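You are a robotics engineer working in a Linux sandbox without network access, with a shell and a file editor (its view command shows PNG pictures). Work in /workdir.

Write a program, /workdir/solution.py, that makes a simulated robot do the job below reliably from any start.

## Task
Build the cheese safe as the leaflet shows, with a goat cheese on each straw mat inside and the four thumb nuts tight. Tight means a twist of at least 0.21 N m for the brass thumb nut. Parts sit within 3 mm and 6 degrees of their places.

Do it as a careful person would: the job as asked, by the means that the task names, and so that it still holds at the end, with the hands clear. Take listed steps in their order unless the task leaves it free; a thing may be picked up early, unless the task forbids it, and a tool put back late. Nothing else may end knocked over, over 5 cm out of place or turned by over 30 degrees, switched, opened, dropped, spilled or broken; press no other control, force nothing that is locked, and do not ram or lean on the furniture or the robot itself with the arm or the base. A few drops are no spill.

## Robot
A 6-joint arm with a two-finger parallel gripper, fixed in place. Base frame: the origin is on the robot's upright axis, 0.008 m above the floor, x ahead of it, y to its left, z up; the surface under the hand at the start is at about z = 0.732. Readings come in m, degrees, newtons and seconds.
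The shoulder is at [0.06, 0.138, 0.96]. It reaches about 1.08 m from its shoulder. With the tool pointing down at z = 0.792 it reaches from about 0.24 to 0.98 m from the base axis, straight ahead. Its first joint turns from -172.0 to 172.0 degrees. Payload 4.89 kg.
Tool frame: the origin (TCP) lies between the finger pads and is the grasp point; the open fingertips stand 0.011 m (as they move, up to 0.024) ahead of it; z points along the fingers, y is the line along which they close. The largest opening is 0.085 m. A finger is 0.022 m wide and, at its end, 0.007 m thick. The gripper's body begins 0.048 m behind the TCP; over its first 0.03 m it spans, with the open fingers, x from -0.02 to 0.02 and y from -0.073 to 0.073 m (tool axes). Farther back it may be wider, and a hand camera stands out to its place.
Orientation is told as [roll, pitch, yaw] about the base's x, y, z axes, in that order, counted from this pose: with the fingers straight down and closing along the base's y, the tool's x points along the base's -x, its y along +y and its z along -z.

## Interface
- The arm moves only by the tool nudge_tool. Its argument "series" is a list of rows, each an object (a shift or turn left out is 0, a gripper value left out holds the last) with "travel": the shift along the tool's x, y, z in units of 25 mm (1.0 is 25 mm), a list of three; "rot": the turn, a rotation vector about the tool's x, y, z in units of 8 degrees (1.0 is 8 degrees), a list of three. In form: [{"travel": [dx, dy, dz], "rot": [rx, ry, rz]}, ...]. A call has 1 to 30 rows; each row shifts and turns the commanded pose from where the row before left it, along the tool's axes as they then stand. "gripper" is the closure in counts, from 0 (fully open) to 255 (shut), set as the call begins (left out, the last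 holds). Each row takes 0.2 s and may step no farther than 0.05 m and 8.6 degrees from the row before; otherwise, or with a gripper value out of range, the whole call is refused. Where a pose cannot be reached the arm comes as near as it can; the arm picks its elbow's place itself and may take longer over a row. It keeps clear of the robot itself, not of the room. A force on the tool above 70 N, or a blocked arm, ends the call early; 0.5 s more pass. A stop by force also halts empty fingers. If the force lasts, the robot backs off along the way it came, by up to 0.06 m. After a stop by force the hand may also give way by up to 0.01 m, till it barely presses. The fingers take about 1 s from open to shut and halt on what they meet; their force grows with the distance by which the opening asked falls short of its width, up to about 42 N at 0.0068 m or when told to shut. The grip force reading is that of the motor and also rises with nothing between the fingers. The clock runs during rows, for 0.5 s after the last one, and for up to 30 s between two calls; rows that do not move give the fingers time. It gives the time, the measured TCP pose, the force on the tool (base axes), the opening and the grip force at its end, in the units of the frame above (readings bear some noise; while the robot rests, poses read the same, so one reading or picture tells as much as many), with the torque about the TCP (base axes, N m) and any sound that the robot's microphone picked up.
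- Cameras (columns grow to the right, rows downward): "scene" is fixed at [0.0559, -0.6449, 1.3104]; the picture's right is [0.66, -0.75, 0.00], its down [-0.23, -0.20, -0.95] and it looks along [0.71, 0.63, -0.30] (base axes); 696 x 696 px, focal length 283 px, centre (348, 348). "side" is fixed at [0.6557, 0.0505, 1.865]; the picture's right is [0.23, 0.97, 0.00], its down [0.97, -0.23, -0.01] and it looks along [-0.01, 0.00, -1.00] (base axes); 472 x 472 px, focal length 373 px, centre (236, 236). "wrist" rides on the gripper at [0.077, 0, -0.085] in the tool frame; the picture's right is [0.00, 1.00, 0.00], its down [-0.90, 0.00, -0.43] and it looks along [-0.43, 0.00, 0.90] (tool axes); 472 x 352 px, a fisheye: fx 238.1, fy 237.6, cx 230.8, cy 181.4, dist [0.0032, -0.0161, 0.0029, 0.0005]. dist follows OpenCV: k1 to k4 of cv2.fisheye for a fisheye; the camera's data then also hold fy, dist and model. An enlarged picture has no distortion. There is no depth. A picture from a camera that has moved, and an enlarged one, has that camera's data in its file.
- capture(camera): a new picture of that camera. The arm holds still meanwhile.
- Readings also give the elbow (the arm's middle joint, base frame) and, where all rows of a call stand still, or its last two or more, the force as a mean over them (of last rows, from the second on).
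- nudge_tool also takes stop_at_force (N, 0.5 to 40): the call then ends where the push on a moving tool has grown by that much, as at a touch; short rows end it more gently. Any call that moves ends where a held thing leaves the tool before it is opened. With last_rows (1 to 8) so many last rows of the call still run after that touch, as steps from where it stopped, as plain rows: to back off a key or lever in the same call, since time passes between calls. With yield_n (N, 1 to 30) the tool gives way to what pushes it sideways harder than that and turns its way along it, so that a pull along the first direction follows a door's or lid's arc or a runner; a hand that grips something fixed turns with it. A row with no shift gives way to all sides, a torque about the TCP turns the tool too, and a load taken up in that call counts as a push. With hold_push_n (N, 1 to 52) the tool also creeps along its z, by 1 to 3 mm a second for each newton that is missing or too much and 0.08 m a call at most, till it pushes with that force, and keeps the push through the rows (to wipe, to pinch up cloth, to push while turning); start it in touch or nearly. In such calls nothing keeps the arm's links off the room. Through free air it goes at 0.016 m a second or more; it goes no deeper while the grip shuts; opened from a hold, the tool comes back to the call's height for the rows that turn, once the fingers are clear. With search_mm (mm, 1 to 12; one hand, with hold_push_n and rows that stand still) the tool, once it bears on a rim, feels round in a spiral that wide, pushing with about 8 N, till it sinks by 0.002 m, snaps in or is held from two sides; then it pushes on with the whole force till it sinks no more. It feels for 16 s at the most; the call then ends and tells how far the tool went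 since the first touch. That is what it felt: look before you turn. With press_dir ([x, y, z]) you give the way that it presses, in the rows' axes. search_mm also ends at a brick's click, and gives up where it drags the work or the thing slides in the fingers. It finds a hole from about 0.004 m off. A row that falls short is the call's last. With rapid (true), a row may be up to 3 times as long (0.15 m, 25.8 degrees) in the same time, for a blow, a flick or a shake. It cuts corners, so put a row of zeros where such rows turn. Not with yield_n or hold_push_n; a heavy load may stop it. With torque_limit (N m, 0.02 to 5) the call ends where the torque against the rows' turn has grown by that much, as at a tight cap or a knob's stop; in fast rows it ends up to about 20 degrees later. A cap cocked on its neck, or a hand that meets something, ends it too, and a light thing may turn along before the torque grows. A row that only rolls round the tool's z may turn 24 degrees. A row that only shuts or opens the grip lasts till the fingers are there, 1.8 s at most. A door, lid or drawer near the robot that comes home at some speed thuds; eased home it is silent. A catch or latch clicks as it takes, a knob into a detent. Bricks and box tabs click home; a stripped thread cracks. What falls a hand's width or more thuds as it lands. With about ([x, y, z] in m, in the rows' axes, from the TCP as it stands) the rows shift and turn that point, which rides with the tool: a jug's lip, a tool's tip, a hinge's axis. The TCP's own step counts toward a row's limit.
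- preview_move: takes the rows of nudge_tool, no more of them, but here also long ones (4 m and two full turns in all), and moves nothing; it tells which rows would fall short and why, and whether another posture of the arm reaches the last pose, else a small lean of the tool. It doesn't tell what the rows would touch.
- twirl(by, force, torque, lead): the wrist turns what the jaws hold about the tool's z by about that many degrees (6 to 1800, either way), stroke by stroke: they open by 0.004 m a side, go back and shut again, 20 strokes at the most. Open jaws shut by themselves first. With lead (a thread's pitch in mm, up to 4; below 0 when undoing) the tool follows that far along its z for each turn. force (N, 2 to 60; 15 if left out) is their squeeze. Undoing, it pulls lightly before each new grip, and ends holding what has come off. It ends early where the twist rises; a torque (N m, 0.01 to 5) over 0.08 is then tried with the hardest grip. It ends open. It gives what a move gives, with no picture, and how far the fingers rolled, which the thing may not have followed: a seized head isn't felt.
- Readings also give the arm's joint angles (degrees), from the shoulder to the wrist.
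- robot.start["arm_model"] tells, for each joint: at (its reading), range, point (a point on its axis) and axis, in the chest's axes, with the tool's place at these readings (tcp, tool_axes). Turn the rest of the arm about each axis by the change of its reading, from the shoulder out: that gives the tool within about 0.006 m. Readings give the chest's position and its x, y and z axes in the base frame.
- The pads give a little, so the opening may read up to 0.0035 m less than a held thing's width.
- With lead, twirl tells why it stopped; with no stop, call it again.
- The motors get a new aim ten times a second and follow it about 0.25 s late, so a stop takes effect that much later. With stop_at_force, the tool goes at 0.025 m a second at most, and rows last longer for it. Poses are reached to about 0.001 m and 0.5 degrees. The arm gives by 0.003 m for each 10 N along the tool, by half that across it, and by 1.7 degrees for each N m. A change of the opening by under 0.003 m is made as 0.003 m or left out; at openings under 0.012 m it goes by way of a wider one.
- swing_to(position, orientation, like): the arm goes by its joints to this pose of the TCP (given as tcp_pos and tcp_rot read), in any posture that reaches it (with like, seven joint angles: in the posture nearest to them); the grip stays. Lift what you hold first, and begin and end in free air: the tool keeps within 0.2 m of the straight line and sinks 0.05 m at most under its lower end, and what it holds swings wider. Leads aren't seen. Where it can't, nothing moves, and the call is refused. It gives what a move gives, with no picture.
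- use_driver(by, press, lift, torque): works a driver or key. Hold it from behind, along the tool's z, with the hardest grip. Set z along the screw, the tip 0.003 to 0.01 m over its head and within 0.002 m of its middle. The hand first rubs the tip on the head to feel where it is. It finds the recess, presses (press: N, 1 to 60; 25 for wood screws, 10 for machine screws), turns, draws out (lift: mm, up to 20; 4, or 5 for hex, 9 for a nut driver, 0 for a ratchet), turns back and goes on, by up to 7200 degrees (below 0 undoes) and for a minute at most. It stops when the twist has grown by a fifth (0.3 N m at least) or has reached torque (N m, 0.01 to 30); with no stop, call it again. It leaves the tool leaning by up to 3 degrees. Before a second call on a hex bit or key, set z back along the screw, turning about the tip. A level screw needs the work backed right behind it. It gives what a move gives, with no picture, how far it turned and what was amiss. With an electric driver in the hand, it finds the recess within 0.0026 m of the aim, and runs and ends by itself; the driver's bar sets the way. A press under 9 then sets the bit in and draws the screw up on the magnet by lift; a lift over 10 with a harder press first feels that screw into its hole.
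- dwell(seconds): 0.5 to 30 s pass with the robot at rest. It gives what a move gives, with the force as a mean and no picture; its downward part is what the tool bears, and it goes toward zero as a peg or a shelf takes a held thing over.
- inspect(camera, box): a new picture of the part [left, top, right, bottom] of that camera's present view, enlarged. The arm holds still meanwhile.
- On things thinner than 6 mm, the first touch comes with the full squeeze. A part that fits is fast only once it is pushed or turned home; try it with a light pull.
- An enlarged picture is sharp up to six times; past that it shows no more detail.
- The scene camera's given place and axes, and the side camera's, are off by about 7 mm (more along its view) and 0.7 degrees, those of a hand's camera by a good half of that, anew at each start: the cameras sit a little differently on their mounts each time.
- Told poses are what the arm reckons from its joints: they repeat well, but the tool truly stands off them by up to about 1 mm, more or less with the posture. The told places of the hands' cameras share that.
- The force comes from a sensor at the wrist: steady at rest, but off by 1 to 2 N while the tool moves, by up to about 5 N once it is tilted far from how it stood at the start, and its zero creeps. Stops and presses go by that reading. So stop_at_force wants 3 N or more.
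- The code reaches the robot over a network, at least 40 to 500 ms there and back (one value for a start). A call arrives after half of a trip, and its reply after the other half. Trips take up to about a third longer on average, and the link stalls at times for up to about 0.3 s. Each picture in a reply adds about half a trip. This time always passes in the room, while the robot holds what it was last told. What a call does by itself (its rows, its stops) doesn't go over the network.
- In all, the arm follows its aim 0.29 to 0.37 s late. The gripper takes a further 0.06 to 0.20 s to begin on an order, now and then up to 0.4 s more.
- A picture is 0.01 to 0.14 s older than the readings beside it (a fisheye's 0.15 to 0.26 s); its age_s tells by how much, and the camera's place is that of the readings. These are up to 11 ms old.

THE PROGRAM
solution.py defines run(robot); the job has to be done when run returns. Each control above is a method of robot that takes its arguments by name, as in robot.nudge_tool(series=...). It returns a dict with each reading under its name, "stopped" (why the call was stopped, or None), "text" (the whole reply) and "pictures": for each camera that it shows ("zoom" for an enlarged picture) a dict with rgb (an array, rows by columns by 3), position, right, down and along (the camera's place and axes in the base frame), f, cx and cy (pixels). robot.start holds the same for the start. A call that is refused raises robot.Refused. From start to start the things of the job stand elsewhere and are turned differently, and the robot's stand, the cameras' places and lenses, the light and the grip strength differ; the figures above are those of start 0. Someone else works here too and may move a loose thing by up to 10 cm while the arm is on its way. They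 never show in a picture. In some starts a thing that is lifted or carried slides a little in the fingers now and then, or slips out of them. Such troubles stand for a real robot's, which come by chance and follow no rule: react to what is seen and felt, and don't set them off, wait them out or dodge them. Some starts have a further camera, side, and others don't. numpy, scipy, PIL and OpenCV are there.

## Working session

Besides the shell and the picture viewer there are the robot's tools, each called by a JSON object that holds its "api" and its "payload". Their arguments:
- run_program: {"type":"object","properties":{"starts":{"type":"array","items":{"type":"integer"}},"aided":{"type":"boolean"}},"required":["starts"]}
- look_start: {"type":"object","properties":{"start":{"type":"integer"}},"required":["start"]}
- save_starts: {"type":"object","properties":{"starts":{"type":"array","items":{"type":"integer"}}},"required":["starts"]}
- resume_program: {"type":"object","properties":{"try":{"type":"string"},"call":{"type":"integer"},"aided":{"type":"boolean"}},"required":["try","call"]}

Start 0 reads:
t: 0.0
tcp_pos: [0.5438, 0.1323, 1.0589]
tcp_rot: [0.0, 0.2, -0.1]
force: [0.0, 0.0, 0.0]
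moment: [0.0, 0.0, 0.0]
grip_width: 0.0852
gripper_force: 0.2
joint angles: [-0.2, 0.2, 0.0, 102.1, 102.2, 90.0, -0.1]
elbow: [0.061, 0.0071, 1.3849]
chest position: [-0.0001, 0.0, 0.96]
chest axes: [[1.0, -0.0003, 0.0], [0.0003, 1.0, 0.0], [0.0, 0.0, 1.0]]
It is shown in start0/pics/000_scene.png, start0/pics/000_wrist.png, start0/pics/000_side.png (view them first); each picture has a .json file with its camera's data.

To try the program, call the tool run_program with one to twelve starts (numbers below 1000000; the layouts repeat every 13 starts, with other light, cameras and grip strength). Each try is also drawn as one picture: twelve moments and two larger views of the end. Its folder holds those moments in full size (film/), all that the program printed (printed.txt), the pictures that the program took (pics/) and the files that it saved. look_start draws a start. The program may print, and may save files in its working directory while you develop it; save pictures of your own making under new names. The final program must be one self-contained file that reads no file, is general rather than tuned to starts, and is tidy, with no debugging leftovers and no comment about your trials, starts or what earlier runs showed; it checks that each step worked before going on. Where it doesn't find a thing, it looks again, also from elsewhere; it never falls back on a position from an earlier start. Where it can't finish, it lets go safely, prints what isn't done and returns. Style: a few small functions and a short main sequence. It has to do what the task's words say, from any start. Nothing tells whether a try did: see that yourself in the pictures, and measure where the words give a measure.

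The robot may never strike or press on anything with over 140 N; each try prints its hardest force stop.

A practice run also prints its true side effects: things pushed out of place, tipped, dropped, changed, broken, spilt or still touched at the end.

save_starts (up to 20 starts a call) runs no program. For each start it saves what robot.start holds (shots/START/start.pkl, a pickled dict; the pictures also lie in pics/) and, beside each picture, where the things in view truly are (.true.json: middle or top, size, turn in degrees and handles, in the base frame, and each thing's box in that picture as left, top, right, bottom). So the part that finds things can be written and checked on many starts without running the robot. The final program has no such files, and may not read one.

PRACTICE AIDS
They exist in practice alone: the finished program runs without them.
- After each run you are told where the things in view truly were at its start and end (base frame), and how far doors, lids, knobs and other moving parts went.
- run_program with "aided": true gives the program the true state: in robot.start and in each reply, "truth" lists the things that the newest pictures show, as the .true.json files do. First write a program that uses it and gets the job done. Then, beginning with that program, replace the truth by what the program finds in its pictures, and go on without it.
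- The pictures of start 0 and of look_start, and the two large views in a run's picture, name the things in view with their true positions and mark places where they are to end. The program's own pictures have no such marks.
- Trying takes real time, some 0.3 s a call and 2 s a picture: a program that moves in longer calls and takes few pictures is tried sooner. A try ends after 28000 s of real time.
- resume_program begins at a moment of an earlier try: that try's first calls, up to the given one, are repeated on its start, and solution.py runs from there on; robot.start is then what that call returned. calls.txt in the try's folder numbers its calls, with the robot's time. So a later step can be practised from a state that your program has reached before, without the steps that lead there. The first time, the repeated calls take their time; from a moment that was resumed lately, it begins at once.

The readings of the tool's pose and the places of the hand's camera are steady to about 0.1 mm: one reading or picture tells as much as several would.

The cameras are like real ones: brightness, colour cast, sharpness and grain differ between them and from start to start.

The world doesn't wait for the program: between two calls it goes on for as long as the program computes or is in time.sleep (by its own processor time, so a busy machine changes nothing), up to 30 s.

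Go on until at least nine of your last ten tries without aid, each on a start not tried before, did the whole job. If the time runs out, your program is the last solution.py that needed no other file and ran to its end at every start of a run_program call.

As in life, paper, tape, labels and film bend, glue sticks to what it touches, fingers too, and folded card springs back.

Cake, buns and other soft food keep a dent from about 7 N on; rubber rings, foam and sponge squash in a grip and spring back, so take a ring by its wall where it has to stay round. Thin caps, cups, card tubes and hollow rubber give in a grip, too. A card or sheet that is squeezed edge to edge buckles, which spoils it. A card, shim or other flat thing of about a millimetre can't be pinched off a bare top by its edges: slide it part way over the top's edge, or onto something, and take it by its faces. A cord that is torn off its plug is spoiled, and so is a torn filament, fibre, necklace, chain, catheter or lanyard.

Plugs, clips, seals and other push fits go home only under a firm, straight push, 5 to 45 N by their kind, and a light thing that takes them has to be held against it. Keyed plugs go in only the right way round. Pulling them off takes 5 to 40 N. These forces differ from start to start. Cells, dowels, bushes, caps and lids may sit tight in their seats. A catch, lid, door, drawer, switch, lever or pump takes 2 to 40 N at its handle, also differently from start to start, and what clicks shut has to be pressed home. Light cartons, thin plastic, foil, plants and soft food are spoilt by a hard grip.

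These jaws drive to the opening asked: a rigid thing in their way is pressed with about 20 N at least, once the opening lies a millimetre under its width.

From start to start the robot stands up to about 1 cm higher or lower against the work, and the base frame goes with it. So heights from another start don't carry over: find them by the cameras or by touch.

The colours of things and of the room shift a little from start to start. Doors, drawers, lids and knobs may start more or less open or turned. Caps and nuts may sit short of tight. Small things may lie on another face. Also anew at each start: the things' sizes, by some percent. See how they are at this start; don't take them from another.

```bash
cd /workdir; ls -laR . | head -50; cat start0/pics/*.json; nproc; free -g; python3 -c "import cv2, scipy, numpy; print(cv2.__version__, scipy.__version__, numpy.__version__)"
```

```text
.:
total 16
drwxr-xr-x  4 agent agent 4096 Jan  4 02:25 .
drwxr-xr-x 22 root  root  4096 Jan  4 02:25 ..
drwxr-xr-x  2 agent agent 4096 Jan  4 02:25 pics
drwxr-xr-x  3 agent agent 4096 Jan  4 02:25 start0

./pics:
total 8
drwxr-xr-x 2 agent agent 4096 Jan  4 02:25 .
drwxr-xr-x 4 agent agent 4096 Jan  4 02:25 ..

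./start0:
total 12
drwxr-xr-x 3 agent agent 4096 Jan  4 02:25 .
drwxr-xr-x 4 agent agent 4096 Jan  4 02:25 ..
drwxr-xr-x 2 agent agent 4096 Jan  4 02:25 pics

./start0/pics:
total 1164
drwxr-xr-x 2 agent agent   4096 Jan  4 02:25 .
drwxr-xr-x 3 agent agent   4096 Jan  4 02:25 ..
-rw-r--r-- 1 agent agent    199 Jan  1  1970 000_scene.json
-rw-r--r-- 1 agent agent 635793 Jan  1  1970 000_scene.png
-rw-r--r-- 1 agent agent    198 Jan  1  1970 000_side.json
-rw-r--r-- 1 agent agent 292973 Jan  1  1970 000_side.png
-rw-r--r-- 1 agent agent    273 Jan  1  1970 000_wrist.json
-rw-r--r-- 1 agent agent 235267 Jan  1  1970 000_wrist.png
{"position": [0.0559, -0.6449, 1.3104], "right": [0.6615, -0.7499, 0.0], "down": [-0.2271, -0.2003, -0.9531], "along": [0.7147, 0.6305, -0.3028], "f": 283.0, "cx": 348.0, "cy": 348.0, "age_s": 0.062}{"position": [0.6557, 0.0505, 1.865], "right": [0.2286, 0.9735, 0.0013], "down": [0.9735, -0.2285, -0.0117], "along": [-0.0111, 0.0039, -0.9999], "f": 373.4, "cx": 236.0, "cy": 236.0, "age_s": 0.07}{"position": [0.4666, 0.1309, 1.1434], "right": [0.0019, 1.0, -0.0004], "down": [0.9039, -0.0015, 0.4279], "along": [0.4279, -0.0012, -0.9039], "f": 238.1, "cx": 230.8, "cy": 181.4, "fy": 237.6, "dist": [0.0032, -0.0161, 0.0029, 0.0005], "model": "fisheye", "age_s": 0.249}2
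               total        used        free      shared  buff/cache   available
Mem:               3           0           3           0           0           3
Swap:              0           0           0
4.12.0 1.16.1 2.3.5
```

View /workdir/start0/pics/000_scene.png

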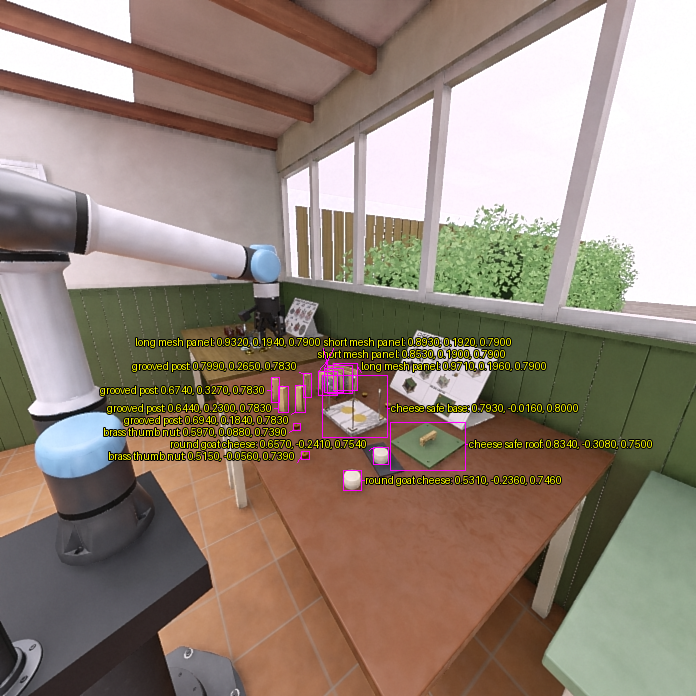

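View /workdir/start0/pics/000_wrist.png

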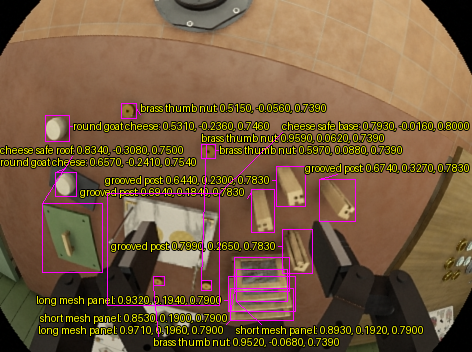

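View /workdir/start0/pics/000_side.png

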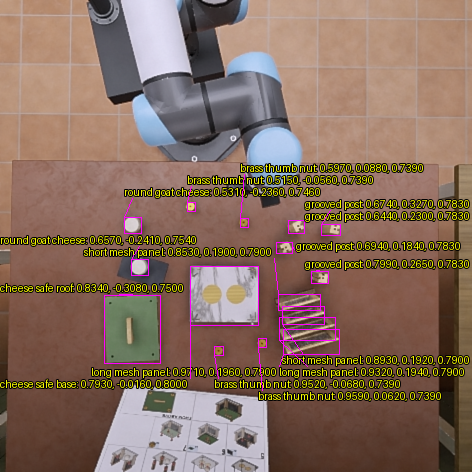

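{"api": "save_starts", "payload": {"starts": [0,1,2,3,4,5,6,7,8,9,10,11,12]}}

```text
shots/0: start.pkl, pics/000_scene.true.json, pics/000_wrist.true.json, pics/000_side.true.json
shots/1: start.pkl, pics/000_scene.true.json, pics/000_wrist.true.json, pics/000_side.true.json
shots/2: start.pkl, pics/000_scene.true.json, pics/000_wrist.true.json, pics/000_side.true.json
shots/3: start.pkl, pics/000_scene.true.json, pics/000_wrist.true.json, pics/000_side.true.json
shots/4: start.pkl, pics/000_scene.true.json, pics/000_wrist.true.json, pics/000_side.true.json
shots/5: start.pkl, pics/000_scene.true.json, pics/000_wrist.true.json, pics/000_side.true.json
shots/6: start.pkl, pics/000_scene.true.json, pics/000_wrist.true.json, pics/000_side.true.json
shots/7: start.pkl, pics/000_scene.true.json, pics/000_wrist.true.json, pics/000_side.true.json
shots/8: start.pkl, pics/000_scene.true.json, pics/000_wrist.true.json, pics/000_side.true.json
shots/9: start.pkl, pics/000_scene.true.json, pics/000_wrist.true.json, pics/000_side.true.json
shots/10: start.pkl, pics/000_scene.true.json, pics/000_wrist.true.json, pics/000_side.true.json
shots/11: start.pkl, pics/000_scene.true.json, pics/000_wrist.true.json, pics/000_side.true.json
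shots/12: start.pkl, pics/000_scene.true.json, pics/000_wrist.true.json, pics/000_side.true.json
```

```bash
cd /workdir; ls -R shots | head -40; cat shots/0/pics/*.true.json | head -300
```

```text
shots:
0
1
10
11
12
2
3
4
5
6
7
8
9

shots/0:
pics
start.pkl

shots/0/pics:
000_scene.json
000_scene.png
000_scene.true.json
000_side.json
000_side.png
000_side.true.json
000_wrist.json
000_wrist.png
000_wrist.true.json

shots/1:
pics
start.pkl

shots/1/pics:
000_scene.json
000_scene.png
000_scene.true.json
000_side.json
000_side.png
{"time_s": 0.0, "things": [{"name": "grooved post", "centre": [0.694, 0.184, 0.783], "size": [0.024, 0.024, 0.103], "yaw": -77.0, "tilt": 0, "foot_top_z": [0.732, 0.834], "box": [295, 385, 305, 412]}, {"name": "grooved post", "centre": [0.644, 0.23, 0.783], "size": [0.024, 0.024, 0.103], "yaw": 15.0, "tilt": 0, "foot_top_z": [0.732, 0.834], "box": [278, 386, 288, 412]}, {"name": "grooved post", "centre": [0.799, 0.265, 0.783], "size": [0.024, 0.024, 0.103], "yaw": 162.0, "tilt": 0, "foot_top_z": [0.732, 0.834], "box": [303, 373, 311, 397]}, {"name": "grooved post", "centre": [0.674, 0.327, 0.783], "size": [0.024, 0.024, 0.103], "yaw": 65.0, "tilt": 0, "foot_top_z": [0.732, 0.834], "box": [271, 377, 279, 402]}, {"name": "short mesh panel", "centre": [0.853, 0.19, 0.79], "size": [0.107, 0.006, 0.102], "yaw": -87.0, "tilt": 0, "foot_top_z": [0.739, 0.841], "box": [318, 371, 337, 395]}, {"name": "short mesh panel", "centre": [0.893, 0.192, 0.79], "size": [0.107, 0.006, 0.102], "yaw": -87.0, "tilt": 0, "foot_top_z": [0.739, 0.841], "box": [324, 368, 343, 392]}, {"name": "long mesh panel", "centre": [0.932, 0.194, 0.79], "size": [0.145, 0.006, 0.102], "yaw": -87.0, "tilt": 0, "foot_top_z": [0.739, 0.841], "box": [327, 365, 352, 393]}, {"name": "long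 mesh panel", "centre": [0.971, 0.196, 0.79], "size": [0.145, 0.006, 0.102], "yaw": -87.0, "tilt": 0, "foot_top_z": [0.739, 0.841], "box": [333, 363, 357, 390]}, {"name": "round goat cheese", "centre": [0.657, -0.241, 0.754], "size": [0.047, 0.047, 0.03], "yaw": 119.0, "tilt": 0, "foot_top_z": [0.739, 0.769], "box": [373, 447, 388, 464]}, {"name": "round goat cheese", "centre": [0.531, -0.236, 0.746], "size": [0.047, 0.047, 0.03], "yaw": -97.0, "tilt": 0, "foot_top_z": [0.731, 0.761], "box": [343, 470, 361, 490]}, {"name": "cheese safe roof", "centre": [0.834, -0.308, 0.75], "size": [0.194, 0.157, 0.037], "yaw": 170.0, "tilt": 0, "foot_top_z": [0.731, 0.769], "box": [390, 422, 465, 470]}, {"name": "brass thumb nut", "centre": [0.515, -0.056, 0.739], "size": [0.024, 0.024, 0.016], "yaw": 79.0, "tilt": 0, "foot_top_z": [0.732, 0.747], "box": [301, 451, 309, 459]}, {"name": "brass thumb nut", "centre": [0.597, 0.088, 0.739], "size": [0.024, 0.024, 0.016], "yaw": 79.0, "tilt": 0, "foot_top_z": [0.732, 0.747], "box": [293, 423, 300, 430]}, {"name": "brass thumb nut", "centre": [0.952, -0.068, 0.739], "size": [0.024, 0.024, 0.016], "yaw": 68.0, "tilt": 0, "foot_top_z": [0.732, 0.747]}, {"name": "brass thumb nut", "centre": [0.959, 0.062, 0.739], "size": [0.024, 0.024, 0.016], "yaw": -148.0, "tilt": 0, "foot_top_z": [0.732, 0.747]}, {"name": "cheese safe base", "centre": [0.793, -0.016, 0.8], "size": [0.202, 0.165, 0.138], "yaw": -103.0, "tilt": 0, "foot_top_z": [0.731, 0.869], "box": [322, 375, 387, 437]}]}{"time_s": 0.0, "things": [{"name": "grooved post", "centre": [0.694, 0.184, 0.783], "size": [0.024, 0.024, 0.103], "yaw": -77.0, "tilt": 0, "foot_top_z": [0.732, 0.834], "box": [276, 242, 292, 253]}, {"name": "grooved post", "centre": [0.644, 0.23, 0.783], "size": [0.024, 0.024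, 0.103], "yaw": 15.0, "tilt": 0, "foot_top_z": [0.732, 0.834], "box": [288, 220, 304, 233]}, {"name": "grooved post", "centre": [0.799, 0.265, 0.783], "size": [0.024, 0.024, 0.103], "yaw": 162.0, "tilt": 0, "foot_top_z": [0.732, 0.834], "box": [311, 271, 328, 283]}, {"name": "grooved post", "centre": [0.674, 0.327, 0.783], "size": [0.024, 0.024, 0.103], "yaw": 65.0, "tilt": 0, "foot_top_z": [0.732, 0.834], "box": [321, 224, 340, 235]}, {"name": "short mesh panel", "centre": [0.853, 0.19, 0.79], "size": [0.107, 0.006, 0.102], "yaw": -87.0, "tilt": 0, "foot_top_z": [0.739, 0.841], "box": [278, 294, 320, 310]}, {"name": "short mesh panel", "centre": [0.893, 0.192, 0.79], "size": [0.107, 0.006, 0.102], "yaw": -87.0, "tilt": 0, "foot_top_z": [0.739, 0.841], "box": [282, 306, 324, 324]}, {"name": "long mesh panel", "centre": [0.932, 0.194, 0.79], "size": [0.145, 0.006, 0.102], "yaw": -87.0, "tilt": 0, "foot_top_z": [0.739, 0.841], "box": [279, 317, 335, 340]}, {"name": "long mesh panel", "centre": [0.971, 0.196, 0.79], "size": [0.145, 0.006, 0.102], "yaw": -87.0, "tilt": 0, "foot_top_z": [0.739, 0.841], "box": [283, 329, 339, 354]}, {"name": "round goat cheese", "centre": [0.657, -0.241, 0.754], "size": [0.047, 0.047, 0.03], "yaw": 119.0, "tilt": 0, "foot_top_z": [0.739, 0.769], "box": [131, 259, 148, 275]}, {"name": "round goat cheese", "centre": [0.531, -0.236, 0.746], "size": [0.047, 0.047, 0.03], "yaw": -97.0, "tilt": 0, "foot_top_z": [0.731, 0.761], "box": [124, 217, 141, 233]}, {"name": "cheese safe roof", "centre": [0.834, -0.308, 0.75], "size": [0.194, 0.157, 0.037], "yaw": 170.0, "tilt": 0, "foot_top_z": [0.731, 0.769], "box": [104, 295, 160, 363]}, {"name": "brass thumb nut", "centre": [0.515, -0.056, 0.739], "size": [0.024, 0.024, 0.016], "yaw": 79.0, "tilt": 0, "foot_top_z":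 [0.732, 0.747], "box": [187, 202, 195, 211]}, {"name": "brass thumb nut", "centre": [0.597, 0.088, 0.739], "size": [0.024, 0.024, 0.016], "yaw": 79.0, "tilt": 0, "foot_top_z": [0.732, 0.747], "box": [240, 218, 248, 227]}, {"name": "brass thumb nut", "centre": [0.952, -0.068, 0.739], "size": [0.024, 0.024, 0.016], "yaw": 68.0, "tilt": 0, "foot_top_z": [0.732, 0.747], "box": [214, 346, 223, 355]}, {"name": "brass thumb nut", "centre": [0.959, 0.062, 0.739], "size": [0.024, 0.024, 0.016], "yaw": -148.0, "tilt": 0, "foot_top_z": [0.732, 0.747], "box": [258, 338, 266, 347]}, {"name": "cheese safe base", "centre": [0.793, -0.016, 0.8], "size": [0.202, 0.165, 0.138], "yaw": -103.0, "tilt": 0, "foot_top_z": [0.731, 0.869], "box": [190, 266, 258, 325]}]}{"time_s": 0.0, "things": [{"name": "grooved post", "centre": [0.694, 0.184, 0.783], "size": [0.024, 0.024, 0.103], "yaw": -77.0, "tilt": 0, "foot_top_z": [0.732, 0.834], "box": [251, 189, 274, 232]}, {"name": "grooved post", "centre": [0.644, 0.23, 0.783], "size": [0.024, 0.024, 0.103], "yaw": 15.0, "tilt": 0, "foot_top_z": [0.732, 0.834], "box": [276, 166, 305, 206]}, {"name": "grooved post", "centre": [0.799, 0.265, 0.783], "size": [0.024, 0.024, 0.103], "yaw": 162.0, "tilt": 0, "foot_top_z": [0.732, 0.834], "box": [282, 229, 312, 273]}, {"name": "grooved post", "centre": [0.674, 0.327, 0.783], "size": [0.024, 0.024, 0.103], "yaw": 65.0, "tilt": 0, "foot_top_z": [0.732, 0.834], "box": [319, 179, 355, 221]}, {"name": "short mesh panel", "centre": [0.853, 0.19, 0.79], "size": [0.107, 0.006, 0.102], "yaw": -87.0, "tilt": 0, "foot_top_z": [0.739, 0.841], "box": [234, 257, 289, 291]}, {"name": "short mesh panel", "centre": [0.893, 0.192, 0.79], "size": [0.107, 0.006, 0.102], "yaw": -87.0, "tilt": 0, "foot_top_z": [0.739, 0.841], "box":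 [236, 269, 287, 301]}, {"name": "long mesh panel", "centre": [0.932, 0.194, 0.79], "size": [0.145, 0.006, 0.102], "yaw": -87.0, "tilt": 0, "foot_top_z": [0.739, 0.841], "box": [228, 276, 295, 311]}, {"name": "long mesh panel", "centre": [0.971, 0.196, 0.79], "size": [0.145, 0.006, 0.102], "yaw": -87.0, "tilt": 0, "foot_top_z": [0.739, 0.841], "box": [230, 288, 293, 320]}, {"name": "round goat cheese", "centre": [0.657, -0.241, 0.754], "size": [0.047, 0.047, 0.03], "yaw": 119.0, "tilt": 0, "foot_top_z": [0.739, 0.769], "box": [55, 172, 76, 196]}, {"name": "round goat cheese", "centre": [0.531, -0.236, 0.746], "size": [0.047, 0.047, 0.03], "yaw": -97.0, "tilt": 0, "foot_top_z": [0.731, 0.761], "box": [45, 115, 69, 141]}, {"name": "cheese safe roof", "centre": [0.834, -0.308, 0.75], "size": [0.194, 0.157, 0.037], "yaw": 170.0, "tilt": 0, "foot_top_z": [0.731, 0.769], "box": [42, 203, 102, 272]}, {"name": "brass thumb nut", "centre": [0.515, -0.056, 0.739], "size": [0.024, 0.024, 0.016], "yaw": 79.0, "tilt": 0, "foot_top_z": [0.732, 0.747], "box": [121, 103, 136, 118]}, {"name": "brass thumb nut", "centre": [0.597, 0.088, 0.739], "size": [0.024, 0.024, 0.016], "yaw": 79.0, "tilt": 0, "foot_top_z": [0.732, 0.747], "box": [201, 144, 215, 158]}, {"name": "brass thumb nut", "centre": [0.952, -0.068, 0.739], "size": [0.024, 0.024, 0.016], "yaw": 68.0, "tilt": 0, "foot_top_z": [0.732, 0.747], "box": [153, 276, 164, 285]}, {"name": "brass thumb nut", "centre": [0.959, 0.062, 0.739], "size": [0.024, 0.024, 0.016], "yaw": -148.0, "tilt": 0, "foot_top_z": [0.732, 0.747], "box": [201, 280, 211, 290]}, {"name": "cheese safe base", "centre": [0.793, -0.016, 0.8], "size": [0.202, 0.165, 0.138], "yaw": -103.0, "tilt": 0, "foot_top_z": [0.731, 0.869], "box": [107, 193, 219, 305]}]}
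```

```bash
cd /workdir; cat > mont.py <<'E'
import sys
from PIL import Image
def mont(files,out,cols=3,scale=1.0,crop=None):
    ims=[Image.open(f).convert('RGB') if isinstance(f,str) else Image.fromarray(f) for f in files]
    if crop: ims=[i.crop(crop) for i in ims]
    ims=[i.resize((int(i.width*scale),int(i.height*scale)),Image.LANCZOS) for i in ims]
    w=max(i.width for i in ims);h=max(i.height for i in ims)
    rows=(len(ims)+cols-1)//cols
    M=Image.new('RGB',(w*cols,h*rows))
    for k,i in enumerate(ims): M.paste(i,((k%cols)*w,(k//cols)*h))
    M.save(out)
if __name__=='__main__':
    mont(sys.argv[4:],sys.argv[1],int(sys.argv[2]),float(sys.argv[3]))
E
python3 - <<'E'
import json,pickle
from mont import mont
mont([f'shots/{i}/pics/000_side.png' for i in range(1,13)],'pics/m_side.png',4)
mont([f'shots/{i}/pics/000_wrist.png' for i in range(1,13)],'pics/m_wrist.png',4)
for i in range(13):
    s=pickle.load(open(f'shots/{i}/start.pkl','rb'))
    print(i,s['tcp_pos'],s['tcp_rot'],list(s['pictures']))
    seen={}
    for c in ['scene','wrist','side']:
        for t in json.load(open(f'shots/{i}/pics/000_{c}.true.json'))['things']:
            seen[(t['name'],tuple(t['centre']))]=t
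    for t in seen.values(): print('   ',t['name'],t['centre'],t['size'],t['yaw'],t['tilt'],t['foot_top_z'],[k for k in t if k not in('name','centre','size','yaw','tilt','foot_top_z','box')])
s=pickle.load(open(f'shots/0/start.pkl','rb'))
for k,v in s.items():
    if k!='pictures': print(k,v)
print({k:v for k,v in s['pictures']['wrist'].items() if k!='rgb'})
E
```

```text
0 [0.5438, 0.1323, 1.0589] [0.0, 0.2, -0.1] ['scene', 'wrist', 'side']
    grooved post [0.694, 0.184, 0.783] [0.024, 0.024, 0.103] -77.0 0 [0.732, 0.834] []
    grooved post [0.644, 0.23, 0.783] [0.024, 0.024, 0.103] 15.0 0 [0.732, 0.834] []
    grooved post [0.799, 0.265, 0.783] [0.024, 0.024, 0.103] 162.0 0 [0.732, 0.834] []
    grooved post [0.674, 0.327, 0.783] [0.024, 0.024, 0.103] 65.0 0 [0.732, 0.834] []
    short mesh panel [0.853, 0.19, 0.79] [0.107, 0.006, 0.102] -87.0 0 [0.739, 0.841] []
    short mesh panel [0.893, 0.192, 0.79] [0.107, 0.006, 0.102] -87.0 0 [0.739, 0.841] []
    long mesh panel [0.932, 0.194, 0.79] [0.145, 0.006, 0.102] -87.0 0 [0.739, 0.841] []
    long mesh panel [0.971, 0.196, 0.79] [0.145, 0.006, 0.102] -87.0 0 [0.739, 0.841] []
    round goat cheese [0.657, -0.241, 0.754] [0.047, 0.047, 0.03] 119.0 0 [0.739, 0.769] []
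    round goat cheese [0.531, -0.236, 0.746] [0.047, 0.047, 0.03] -97.0 0 [0.731, 0.761] []
    cheese safe roof [0.834, -0.308, 0.75] [0.194, 0.157, 0.037] 170.0 0 [0.731, 0.769] []
    brass thumb nut [0.515, -0.056, 0.739] [0.024, 0.024, 0.016] 79.0 0 [0.732, 0.747] []
    brass thumb nut [0.597, 0.088, 0.739] [0.024, 0.024, 0.016] 79.0 0 [0.732, 0.747] []
    brass thumb nut [0.952, -0.068, 0.739] [0.024, 0.024, 0.016] 68.0 0 [0.732, 0.747] []
    brass thumb nut [0.959, 0.062, 0.739] [0.024, 0.024, 0.016] -148.0 0 [0.732, 0.747] []
    cheese safe base [0.793, -0.016, 0.8] [0.202, 0.165, 0.138] -103.0 0 [0.731, 0.869] []
1 [0.5602, 0.02, 1.079] [0.0, 0.1, 0.0] ['scene', 'wrist', 'side']
    grooved post [0.496, 0.201, 0.798] [0.026, 0.026, 0.111] -133.0 0 [0.743, 0.854] []
    grooved post [0.701, 0.247, 0.798] [0.026, 0.026, 0.111] -44.0 0 [0.743, 0.854] []
    grooved post [0.649, 0.325, 0.798] [0.026, 0.026, 0.111] 151.0 0 [0.743, 0.854] []
    grooved post [0.547, 0.348, 0.798] [0.026, 0.026, 0.111] 116.0 0 [0.743, 0.854] []
    short mesh panel [0.824, 0.337, 0.806] [0.116, 0.006, 0.11] -129.0 0 [0.751, 0.861] []
    short mesh panel [0.857, 0.31, 0.806] [0.116, 0.006, 0.11] -129.0 0 [0.751, 0.861] []
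    long mesh panel [0.89, 0.284, 0.806] [0.156, 0.006, 0.11] -129.0 0 [0.751, 0.861] []
    long mesh panel [0.923, 0.257, 0.806] [0.156, 0.006, 0.11] -129.0 0 [0.751, 0.861] []
    round goat cheese [0.89, 0.094, 0.759] [0.051, 0.051, 0.032] 94.0 0 [0.743, 0.775] []
    round goat cheese [0.433, -0.142, 0.759] [0.051, 0.051, 0.032] -67.0 0 [0.743, 0.775] []
    cheese safe roof [0.742, -0.191, 0.763] [0.21, 0.17, 0.04] 152.0 0 [0.743, 0.783] []
    brass thumb nut [0.478, 0.373, 0.751] [0.026, 0.026, 0.017] 109.0 0 [0.743, 0.76] []
    brass thumb nut [0.548, 0.281, 0.751] [0.026, 0.026, 0.017] -64.0 0 [0.743, 0.76] []
    brass thumb nut [0.801, 0.029, 0.751] [0.026, 0.026, 0.017] -78.0 0 [0.743, 0.76] []
    brass thumb nut [0.448, 0.1, 0.751] [0.026, 0.026, 0.017] 158.0 0 [0.743, 0.76] []
    cheese slate [0.545, -0.093, 0.746] [0.155, 0.078, 0.007] -103.0 180 [0.743, 0.75] []
2 [0.2382, 0.5658, 1.014] [0.0, 0.0, 0.0] ['scene', 'wrist', 'side']
    grooved post [0.487, 0.536, 0.798] [0.025, 0.025, 0.108] -95.0 0 [0.744, 0.852] []
    grooved post [0.398, 0.589, 0.798] [0.025, 0.025, 0.108] 29.0 0 [0.744, 0.852] []
    grooved post [0.326, 0.537, 0.798] [0.025, 0.025, 0.108] -147.0 0 [0.744, 0.852] []
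    grooved post [0.542, 0.787, 0.798] [0.025, 0.025, 0.108] 89.0 0 [0.744, 0.852] []
    short mesh panel [0.574, 0.593, 0.805] [0.113, 0.006, 0.107] -64.0 0 [0.752, 0.858] []
    short mesh panel [0.61, 0.611, 0.805] [0.113, 0.006, 0.107] -64.0 0 [0.752, 0.858] []
    long mesh panel [0.647, 0.629, 0.805] [0.152, 0.006, 0.107] -64.0 0 [0.752, 0.858] []
    long mesh panel [0.684, 0.648, 0.805] [0.152, 0.006, 0.107] -64.0 0 [0.752, 0.858] []
    round goat cheese [0.397, 0.408, 0.759] [0.05, 0.05, 0.031] -149.0 0 [0.744, 0.775] []
    round goat cheese [0.386, 0.16, 0.759] [0.05, 0.05, 0.031] 16.0 0 [0.744, 0.775] []
    cheese safe roof [0.758, 0.14, 0.763] [0.204, 0.165, 0.039] -157.0 0 [0.744, 0.783] []
    brass thumb nut [0.268, 0.528, 0.752] [0.025, 0.025, 0.017] 138.0 0 [0.744, 0.76] []
    brass thumb nut [0.412, 0.497, 0.752] [0.025, 0.025, 0.017] 109.0 0 [0.744, 0.76] []
    brass thumb nut [0.733, 0.431, 0.752] [0.025, 0.025, 0.017] 50.0 0 [0.744, 0.76] []
    brass thumb nut [0.812, 0.436, 0.752] [0.025, 0.025, 0.017] -27.0 0 [0.744, 0.76] []
3 [0.5342, 0.1698, 1.0047] [0.0, 0.0, 0.0] ['scene', 'wrist', 'side']
    grooved post [0.515, 0.444, 0.797] [0.027, 0.027, 0.114] -56.0 0 [0.74, 0.854] []
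    grooved post [0.428, 0.454, 0.797] [0.027, 0.027, 0.114] 28.0 0 [0.74, 0.854] []
    grooved post [0.384, 0.519, 0.797] [0.027, 0.027, 0.114] -171.0 0 [0.74, 0.854] []
    grooved post [0.463, 0.565, 0.797] [0.027, 0.027, 0.114] 102.0 0 [0.74, 0.854] []
    short mesh panel [0.597, 0.501, 0.805] [0.119, 0.006, 0.113] -72.0 0 [0.748, 0.862] []
    short mesh panel [0.638, 0.514, 0.805] [0.119, 0.006, 0.113] -72.0 0 [0.748, 0.862] []
    long mesh panel [0.68, 0.527, 0.805] [0.161, 0.006, 0.113] -72.0 0 [0.748, 0.862] []
    long mesh panel [0.721, 0.541, 0.805] [0.161, 0.006, 0.113] -72.0 0 [0.748, 0.862] []
    round goat cheese [0.455, 0.042, 0.757] [0.053, 0.053, 0.033] 120.0 0 [0.74, 0.773] []
    round goat cheese [0.337, 0.171, 0.757] [0.053, 0.053, 0.033] -42.0 0 [0.74, 0.773] []
    cheese safe roof [0.73, -0.068, 0.761] [0.216, 0.175, 0.042] -81.0 0 [0.74, 0.782] []
    brass thumb nut [0.775, 0.347, 0.749] [0.027, 0.027, 0.018] 168.0 0 [0.74, 0.758] []
    brass thumb nut [0.403, 0.308, 0.749] [0.027, 0.027, 0.018] -175.0 0 [0.74, 0.758] []
    brass thumb nut [0.429, 0.243, 0.749] [0.027, 0.027, 0.018] 12.0 0 [0.74, 0.758] []
    brass thumb nut [0.782, 0.26, 0.749] [0.027, 0.027, 0.018] 31.0 0 [0.74, 0.758] []
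    cheese slate [0.547, 0.068, 0.744] [0.156, 0.081, 0.007] -85.0 0 [0.74, 0.747] []
4 [0.4355, 0.247, 1.0585] [0.0, 0.0, 0.0] ['scene', 'wrist', 'side']
    grooved post [0.441, 0.425, 0.789] [0.026, 0.026, 0.111] -99.0 0 [0.733, 0.844] []
    grooved post [0.523, 0.482, 0.789] [0.026, 0.026, 0.111] 1.0 0 [0.733, 0.844] []
    grooved post [0.508, 0.554, 0.789] [0.026, 0.026, 0.111] -142.0 0 [0.733, 0.844] []
    grooved post [0.591, 0.584, 0.789] [0.026, 0.026, 0.111] 92.0 0 [0.733, 0.844] []
    short mesh panel [0.676, 0.616, 0.796] [0.116, 0.006, 0.11] -121.0 0 [0.741, 0.851] []
    short mesh panel [0.713, 0.595, 0.796] [0.116, 0.006, 0.11] -121.0 0 [0.741, 0.851] []
    long mesh panel [0.749, 0.573, 0.796] [0.156, 0.006, 0.11] -121.0 0 [0.741, 0.851] []
    long mesh panel [0.785, 0.551, 0.796] [0.156, 0.006, 0.11] -121.0 0 [0.741, 0.851] []
    round goat cheese [0.418, 0.318, 0.75] [0.051, 0.051, 0.032] 57.0 0 [0.733, 0.766] []
    round goat cheese [0.442, 0.026, 0.75] [0.051, 0.051, 0.032] -7.0 0 [0.733, 0.766] []
    cheese safe roof [0.778, 0.007, 0.754] [0.21, 0.169, 0.04] 13.0 0 [0.733, 0.774] []
    brass thumb nut [0.775, 0.432, 0.742] [0.026, 0.026, 0.017] -126.0 0 [0.733, 0.751] []
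    brass thumb nut [0.444, 0.628, 0.742] [0.026, 0.026, 0.017] -22.0 0 [0.733, 0.751] []
    brass thumb nut [0.409, 0.471, 0.742] [0.026, 0.026, 0.017] 178.0 0 [0.733, 0.751] []
    brass thumb nut [0.382, 0.185, 0.742] [0.026, 0.026, 0.017] -15.0 0 [0.733, 0.751] []
    cheese slate [0.558, 0.104, 0.737] [0.143, 0.073, 0.007] -88.0 0 [0.733, 0.741] []
5 [0.4418, -0.1637, 1.071] [0.0, 0.0, 0.0] ['scene', 'wrist', 'side']
    grooved post [0.729, 0.148, 0.797] [0.026, 0.026, 0.109] -101.0 0 [0.742, 0.851] []
    grooved post [0.65, 0.213, 0.797] [0.026, 0.026, 0.109] -39.0 0 [0.742, 0.851] []
    grooved post [0.802, 0.172, 0.797] [0.026, 0.026, 0.109] 161.0 0 [0.742, 0.851] []
    grooved post [0.767, 0.392, 0.797] [0.026, 0.026, 0.109] 78.0 0 [0.742, 0.851] []
    short mesh panel [0.898, 0.252, 0.804] [0.114, 0.006, 0.108] -123.0 0 [0.75, 0.858] []
    short mesh panel [0.933, 0.229, 0.804] [0.114, 0.006, 0.108] -123.0 0 [0.75, 0.858] []
    long mesh panel [0.967, 0.206, 0.804] [0.153, 0.006, 0.108] -123.0 0 [0.75, 0.858] []
    long mesh panel [1.002, 0.184, 0.804] [0.153, 0.006, 0.108] -123.0 0 [0.75, 0.858] []
    round goat cheese [0.589, 0.132, 0.758] [0.05, 0.05, 0.032] 31.0 0 [0.742, 0.774] []
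    round goat cheese [0.529, 0.002, 0.758] [0.05, 0.05, 0.032] -151.0 0 [0.742, 0.774] []
    cheese safe roof [0.877, -0.284, 0.762] [0.206, 0.166, 0.04] -92.0 0 [0.742, 0.782] []
    brass thumb nut [0.915, -0.123, 0.751] [0.026, 0.026, 0.017] -169.0 0 [0.742, 0.759] []
    brass thumb nut [0.634, 0.295, 0.751] [0.026, 0.026, 0.017] 171.0 0 [0.742, 0.759] []
    brass thumb nut [0.776, 0.258, 0.751] [0.026, 0.026, 0.017] -115.0 0 [0.742, 0.759] []
    brass thumb nut [0.546, -0.196, 0.751] [0.026, 0.026, 0.017] 80.0 0 [0.742, 0.759] []
    cheese slate [0.635, -0.194, 0.746] [0.158, 0.074, 0.007] 77.0 180 [0.742, 0.749] []
6 [0.2451, 0.4074, 1.0545] [0.0, 0.0, 0.0] ['scene', 'wrist', 'side']
    grooved post [0.526, 0.13, 0.799] [0.027, 0.027, 0.115] -135.0 0 [0.741, 0.856] []
    grooved post [0.606, 0.253, 0.799] [0.027, 0.027, 0.115] -10.0 0 [0.741, 0.856] []
    grooved post [0.523, 0.368, 0.799] [0.027, 0.027, 0.115] 139.0 0 [0.741, 0.856] []
    grooved post [0.629, 0.394, 0.799] [0.027, 0.027, 0.115] 62.0 0 [0.741, 0.856] []
    short mesh panel [0.696, 0.327, 0.806] [0.12, 0.006, 0.114] -105.0 0 [0.749, 0.864] []
    short mesh panel [0.738, 0.316, 0.806] [0.12, 0.006, 0.114] -105.0 0 [0.749, 0.864] []
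    long mesh panel [0.781, 0.304, 0.806] [0.162, 0.006, 0.114] -105.0 0 [0.749, 0.864] []
    long mesh panel [0.823, 0.292, 0.806] [0.162, 0.006, 0.114] -105.0 0 [0.749, 0.864] []
    round goat cheese [0.864, 0.035, 0.758] [0.053, 0.053, 0.034] 144.0 0 [0.741, 0.775] []
    round goat cheese [0.447, -0.235, 0.758] [0.053, 0.053, 0.034] -150.0 0 [0.741, 0.775] []
    cheese safe roof [0.742, -0.26, 0.762] [0.218, 0.176, 0.042] 159.0 0 [0.741, 0.783] []
    brass thumb nut [0.865, 0.226, 0.75] [0.027, 0.027, 0.018] 141.0 0 [0.741, 0.759] []
    brass thumb nut [0.493, 0.201, 0.75] [0.027, 0.027, 0.018] 125.0 0 [0.741, 0.759] []
    brass thumb nut [0.486, -0.066, 0.75] [0.027, 0.027, 0.018] 4.0 0 [0.741, 0.759] []
    brass thumb nut [0.573, 0.183, 0.75] [0.027, 0.027, 0.018] 79.0 0 [0.741, 0.759] []
7 [0.3209, 0.304, 0.9913] [0.0, 0.0, -0.1] ['scene', 'wrist', 'side']
    grooved post [0.419, 0.469, 0.791] [0.024, 0.024, 0.102] -57.0 0 [0.741, 0.842] []
    grooved post [0.35, 0.568, 0.791] [0.024, 0.024, 0.102] 2.0 0 [0.741, 0.842] []
    grooved post [0.367, 0.615, 0.791] [0.024, 0.024, 0.102] -174.0 0 [0.741, 0.842] []
    grooved post [0.38, 0.701, 0.791] [0.024, 0.024, 0.102] 68.0 0 [0.741, 0.842] []
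    short mesh panel [0.489, 0.652, 0.798] [0.106, 0.006, 0.101] -107.0 0 [0.748, 0.849] []
    short mesh panel [0.526, 0.64, 0.798] [0.106, 0.006, 0.101] -107.0 0 [0.748, 0.849] []
    long mesh panel [0.563, 0.628, 0.798] [0.143, 0.006, 0.101] -107.0 0 [0.748, 0.849] []
    long mesh panel [0.6, 0.617, 0.798] [0.143, 0.006, 0.101] -107.0 0 [0.748, 0.849] []
    round goat cheese [0.72, 0.339, 0.755] [0.047, 0.047, 0.03] 45.0 0 [0.74, 0.77] []
    round goat cheese [0.377, 0.209, 0.755] [0.047, 0.047, 0.03] -121.0 0 [0.74, 0.77] []
    cheese safe roof [0.685, 0.167, 0.759] [0.193, 0.156, 0.037] 77.0 0 [0.741, 0.778] []
    brass thumb nut [0.318, 0.402, 0.748] [0.024, 0.024, 0.016] -152.0 0 [0.74, 0.756] []
    brass thumb nut [0.73, 0.554, 0.748] [0.024, 0.024, 0.016] -53.0 0 [0.74, 0.756] []
    brass thumb nut [0.372, 0.524, 0.748] [0.024, 0.024, 0.016] 137.0 0 [0.74, 0.756] []
    brass thumb nut [0.752, 0.427, 0.748] [0.024, 0.024, 0.016] -51.0 0 [0.74, 0.756] []
    cheese slate [0.496, 0.178, 0.744] [0.151, 0.08, 0.007] -82.0 180 [0.74, 0.747] []
8 [0.1234, 0.6303, 1.0296] [0.0, 0.0, 0.0] ['scene', 'wrist', 'side']
    grooved post [0.502, 0.444, 0.795] [0.025, 0.025, 0.105] -104.0 0 [0.743, 0.848] []
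    grooved post [0.454, 0.483, 0.795] [0.025, 0.025, 0.105] -8.0 0 [0.743, 0.848] []
    grooved post [0.534, 0.526, 0.795] [0.025, 0.025, 0.105] 164.0 0 [0.743, 0.848] []
    grooved post [0.523, 0.594, 0.795] [0.025, 0.025, 0.105] 83.0 0 [0.743, 0.848] []
    short mesh panel [0.676, 0.542, 0.802] [0.109, 0.006, 0.104] -109.0 0 [0.75, 0.854] []
    short mesh panel [0.714, 0.529, 0.802] [0.109, 0.006, 0.104] -109.0 0 [0.75, 0.854] []
    long mesh panel [0.752, 0.516, 0.802] [0.148, 0.006, 0.104] -109.0 0 [0.75, 0.854] []
    long mesh panel [0.79, 0.503, 0.802] [0.148, 0.006, 0.104] -109.0 0 [0.75, 0.854] []
    round goat cheese [0.427, 0.198, 0.758] [0.048, 0.048, 0.031] -35.0 0 [0.743, 0.773] []
    round goat cheese [0.371, 0.018, 0.758] [0.048, 0.048, 0.031] 125.0 0 [0.743, 0.773] []
    cheese safe roof [0.747, -0.058, 0.762] [0.198, 0.16, 0.038] 14.0 0 [0.743, 0.781] []
    brass thumb nut [0.399, 0.323, 0.751] [0.025, 0.025, 0.016] -155.0 0 [0.743, 0.759] []
    brass thumb nut [0.47, 0.36, 0.751] [0.025, 0.025, 0.016] 14.0 0 [0.743, 0.759] []
    brass thumb nut [0.524, -0.056, 0.751] [0.025, 0.025, 0.016] 58.0 0 [0.743, 0.759] []
    brass thumb nut [0.356, 0.189, 0.751] [0.025, 0.025, 0.016] -170.0 0 [0.743, 0.759] []
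9 [0.388, 0.331, 1.0808] [0.0, 0.0, 0.1] ['scene', 'wrist', 'side']
    grooved post [0.524, 0.418, 0.793] [0.026, 0.026, 0.109] -90.0 0 [0.738, 0.847] []
    grooved post [0.417, 0.445, 0.793] [0.026, 0.026, 0.109] -16.0 0 [0.738, 0.847] []
    grooved post [0.423, 0.507, 0.793] [0.026, 0.026, 0.109] 172.0 0 [0.738, 0.847] []
    grooved post [0.427, 0.563, 0.793] [0.026, 0.026, 0.109] 77.0 0 [0.738, 0.847] []
    short mesh panel [0.577, 0.522, 0.8] [0.114, 0.006, 0.108] -76.0 0 [0.746, 0.854] []
    short mesh panel [0.617, 0.532, 0.8] [0.114, 0.006, 0.108] -76.0 0 [0.746, 0.854] []
    long mesh panel [0.657, 0.542, 0.8] [0.153, 0.006, 0.108] -76.0 0 [0.746, 0.854] []
    long mesh panel [0.698, 0.553, 0.8] [0.153, 0.006, 0.108] -76.0 0 [0.746, 0.854] []
    round goat cheese [0.387, 0.042, 0.754] [0.05, 0.05, 0.032] 29.0 0 [0.738, 0.77] []
    round goat cheese [0.481, 0.089, 0.758] [0.05, 0.05, 0.032] -104.0 13 [0.736, 0.78] []
    cheese safe roof [0.741, -0.06, 0.758] [0.206, 0.166, 0.04] -142.0 0 [0.738, 0.778] []
    brass thumb nut [0.469, 0.18, 0.747] [0.026, 0.026, 0.017] -50.0 0 [0.738, 0.755] []
    brass thumb nut [0.411, 0.184, 0.747] [0.026, 0.026, 0.017] 83.0 0 [0.738, 0.755] []
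    brass thumb nut [0.753, 0.143, 0.747] [0.026, 0.026, 0.017] -39.0 0 [0.738, 0.755] []
    brass thumb nut [0.43, 0.356, 0.747] [0.026, 0.026, 0.017] 124.0 0 [0.738, 0.755] []
    cheese safe base [0.614, 0.253, 0.811] [0.214, 0.174, 0.146] -91.0 0 [0.738, 0.884] []
10 [0.5234, -0.0736, 1.0211] [0.0, 0.0, 0.0] ['scene', 'wrist', 'side']
    grooved post [0.599, 0.362, 0.796] [0.024, 0.024, 0.103] -81.0 0 [0.744, 0.847] []
    grooved post [0.573, 0.42, 0.796] [0.024, 0.024, 0.103] 34.0 0 [0.744, 0.847] []
    grooved post [0.487, 0.49, 0.796] [0.024, 0.024, 0.103] 163.0 0 [0.744, 0.847] []
    grooved post [0.695, 0.671, 0.796] [0.024, 0.024, 0.103] 133.0 0 [0.744, 0.847] []
    short mesh panel [0.744, 0.517, 0.803] [0.108, 0.006, 0.102] -94.0 0 [0.752, 0.854] []
    short mesh panel [0.783, 0.514, 0.803] [0.108, 0.006, 0.102] -94.0 0 [0.752, 0.854] []
    long mesh panel [0.822, 0.511, 0.803] [0.145, 0.006, 0.102] -94.0 0 [0.752, 0.854] []
    long mesh panel [0.861, 0.508, 0.803] [0.145, 0.006, 0.102] -94.0 0 [0.752, 0.854] []
    round goat cheese [0.478, 0.108, 0.759] [0.047, 0.047, 0.03] 166.0 0 [0.744, 0.774] []
    round goat cheese [0.901, 0.317, 0.759] [0.047, 0.047, 0.03] 120.0 0 [0.744, 0.774] []
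    cheese safe roof [0.893, -0.019, 0.763] [0.195, 0.157, 0.037] -12.0 0 [0.744, 0.782] []
    brass thumb nut [0.654, 0.575, 0.752] [0.024, 0.024, 0.016] -104.0 0 [0.744, 0.76] []
    brass thumb nut [0.507, 0.187, 0.752] [0.024, 0.024, 0.016] -1.0 0 [0.744, 0.76] []
    brass thumb nut [0.557, 0.358, 0.752] [0.024, 0.024, 0.016] 18.0 0 [0.744, 0.76] []
    brass thumb nut [0.554, 0.206, 0.752] [0.024, 0.024, 0.016] 152.0 0 [0.744, 0.76] []
    cheese slate [0.693, 0.045, 0.748] [0.162, 0.073, 0.007] -81.0 0 [0.744, 0.751] []
11 [0.3952, 0.4322, 1.0381] [0.0, 0.0, 0.0] ['scene', 'wrist', 'side']
    grooved post [0.705, 0.322, 0.791] [0.027, 0.027, 0.113] -84.0 0 [0.734, 0.848] []
    grooved post [0.619, 0.316, 0.791] [0.027, 0.027, 0.113] 16.0 0 [0.734, 0.848] []
    grooved post [0.563, 0.325, 0.791] [0.027, 0.027, 0.113] -161.0 0 [0.734, 0.848] []
    grooved post [0.725, 0.41, 0.791] [0.027, 0.027, 0.113] 68.0 0 [0.734, 0.848] []
    short mesh panel [0.804, 0.297, 0.799] [0.118, 0.006, 0.112] -95.0 0 [0.742, 0.855] []
    short mesh panel [0.847, 0.293, 0.799] [0.118, 0.006, 0.112] -95.0 0 [0.742, 0.855] []
    long mesh panel [0.89, 0.29, 0.799] [0.16, 0.006, 0.112] -95.0 0 [0.742, 0.855] []
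    long mesh panel [0.933, 0.286, 0.799] [0.16, 0.006, 0.112] -95.0 0 [0.742, 0.855] []
    round goat cheese [0.497, 0.055, 0.751] [0.052, 0.052, 0.033] 178.0 0 [0.734, 0.767] []
    round goat cheese [0.644, -0.119, 0.758] [0.052, 0.052, 0.033] 109.0 0 [0.741, 0.774] []
    cheese safe roof [0.893, -0.217, 0.755] [0.214, 0.173, 0.041] 161.0 0 [0.734, 0.775] []
    brass thumb nut [0.575, 0.017, 0.743] [0.027, 0.027, 0.018] 103.0 0 [0.734, 0.752] []
    brass thumb nut [0.458, 0.244, 0.743] [0.027, 0.027, 0.018] 13.0 0 [0.734, 0.752] []
    brass thumb nut [0.702, 0.271, 0.743] [0.027, 0.027, 0.018] 157.0 0 [0.734, 0.752] []
    brass thumb nut [0.667, -0.234, 0.743] [0.027, 0.027, 0.018] 117.0 0 [0.734, 0.752] []
12 [0.2649, 0.5645, 1.0374] [0.0, 0.0, -0.1] ['scene', 'wrist', 'side']
    grooved post [0.569, 0.391, 0.786] [0.026, 0.026, 0.111] -82.0 0 [0.731, 0.842] []
    grooved post [0.578, 0.451, 0.786] [0.026, 0.026, 0.111] 6.0 0 [0.731, 0.842] []
    grooved post [0.496, 0.439, 0.786] [0.026, 0.026, 0.111] 177.0 0 [0.731, 0.842] []
    grooved post [0.563, 0.606, 0.786] [0.026, 0.026, 0.111] 117.0 0 [0.731, 0.842] []
    short mesh panel [0.657, 0.459, 0.794] [0.116, 0.006, 0.11] -61.0 0 [0.739, 0.849] []
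    short mesh panel [0.694, 0.48, 0.794] [0.116, 0.006, 0.11] -61.0 0 [0.739, 0.849] []
    long mesh panel [0.731, 0.5, 0.794] [0.156, 0.006, 0.11] -61.0 0 [0.739, 0.849] []
    long mesh panel [0.769, 0.521, 0.794] [0.156, 0.006, 0.11] -61.0 0 [0.739, 0.849] []
    round goat cheese [0.494, 0.127, 0.747] [0.051, 0.051, 0.032] -38.0 0 [0.731, 0.763] []
    round goat cheese [0.496, 0.215, 0.747] [0.051, 0.051, 0.032] -113.0 0 [0.731, 0.763] []
    cheese safe roof [0.809, -0.071, 0.751] [0.21, 0.17, 0.04] -74.0 0 [0.731, 0.771] []
    brass thumb nut [0.549, 0.286, 0.739] [0.026, 0.026, 0.017] 10.0 0 [0.731, 0.748] []
    brass thumb nut [0.489, 0.385, 0.739] [0.026, 0.026, 0.017] 52.0 0 [0.731, 0.748] []
    brass thumb nut [0.54, -0.001, 0.739] [0.026, 0.026, 0.017] -170.0 0 [0.731, 0.748] []
    brass thumb nut [0.832, 0.257, 0.739] [0.026, 0.026, 0.017] 67.0 0 [0.731, 0.748] []
stopped None
text t: 0.0
tcp_pos: [0.5438, 0.1323, 1.0589]
tcp_rot: [0.0, 0.2, -0.1]
force: [0.0, 0.0, 0.0]
moment: [0.0, 0.0, 0.0]
grip_width: 0.0852
gripper_force: 0.2
joint angles: [-0.2, 0.2, 0.0, 102.1, 102.2, 90.0, -0.1]
elbow: [0.061, 0.0071, 1.3849]
chest position: [-0.0001, 0.0, 0.96]
chest axes: [[1.0, -0.0003, 0.0], [0.0003, 1.0, 0.0], [0.0, 0.0, 1.0]]
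t 0.0
tcp_pos [0.5438, 0.1323, 1.0589]
tcp_rot [0.0, 0.2, -0.1]
force [0.0, 0.0, 0.0]
moment [0.0, 0.0, 0.0]
grip_width 0.0852
gripper_force 0.2
joint angles [-0.2, 0.2, 0.0, 102.1, 102.2, 90.0, -0.1]
elbow [0.061, 0.0071, 1.3849]
chest position [-0.0001, 0.0, 0.96]
chest axes [[1.0, -0.0003, 0.0], [0.0003, 1.0, 0.0], [0.0, 0.0, 1.0]]
arm_model {'at': [-0.19, 0.2, 0.0, 102.14, 102.15, 89.97, -0.14], 'range': [[-170.0, 170.0], [-95.0, 112.0], [0.0, 0.0], [2.0, 164.0], [-66.0, 273.0], [-170.0, 170.0], [-175.0, 175.0]], 'point': [[0.06, 0.0, 0.0], [0.0605, 0.138, 0.0], [0.0605, 0.138, 0.0], [0.0615, 0.007, 0.425], [0.4444, 0.0057, 0.3412], [0.4449, 0.1327, 0.3412], [0.5445, 0.1324, 0.2409]], 'axis': [[0.0, 0.0, 1.0], [0.0034, 1.0, 0.0], [0.0, 0.0, 0.0], [0.0034, 1.0, 0.0], [-0.0034, -1.0, 0.0], [-1.0, 0.0034, 0.0032], [-0.0032, 0.0005, -1.0]], 'slides': [False, False, False, False, False, False, False], 'tcp': [0.5441, 0.1325, 0.0989], 'tool_axes': [[-1.0, 0.0009, 0.0032], [0.0009, 1.0, 0.0005], [-0.0032, 0.0005, -1.0]]}
{'position': array([0.4666, 0.1309, 1.1434]), 'right': array([ 1.9e-03,  1.0e+00, -4.0e-04]), 'down': array([ 0.9039, -0.0015,  0.4279]), 'along': array([ 0.4279, -0.0012, -0.9039]), 'f': 238.1, 'cx': 230.8, 'cy': 181.4, 'fy': 237.6, 'dist': array([ 0.0032, -0.0161,  0.0029,  0.0005]), 'model': 'fisheye', 'age_s': 0.249}
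```

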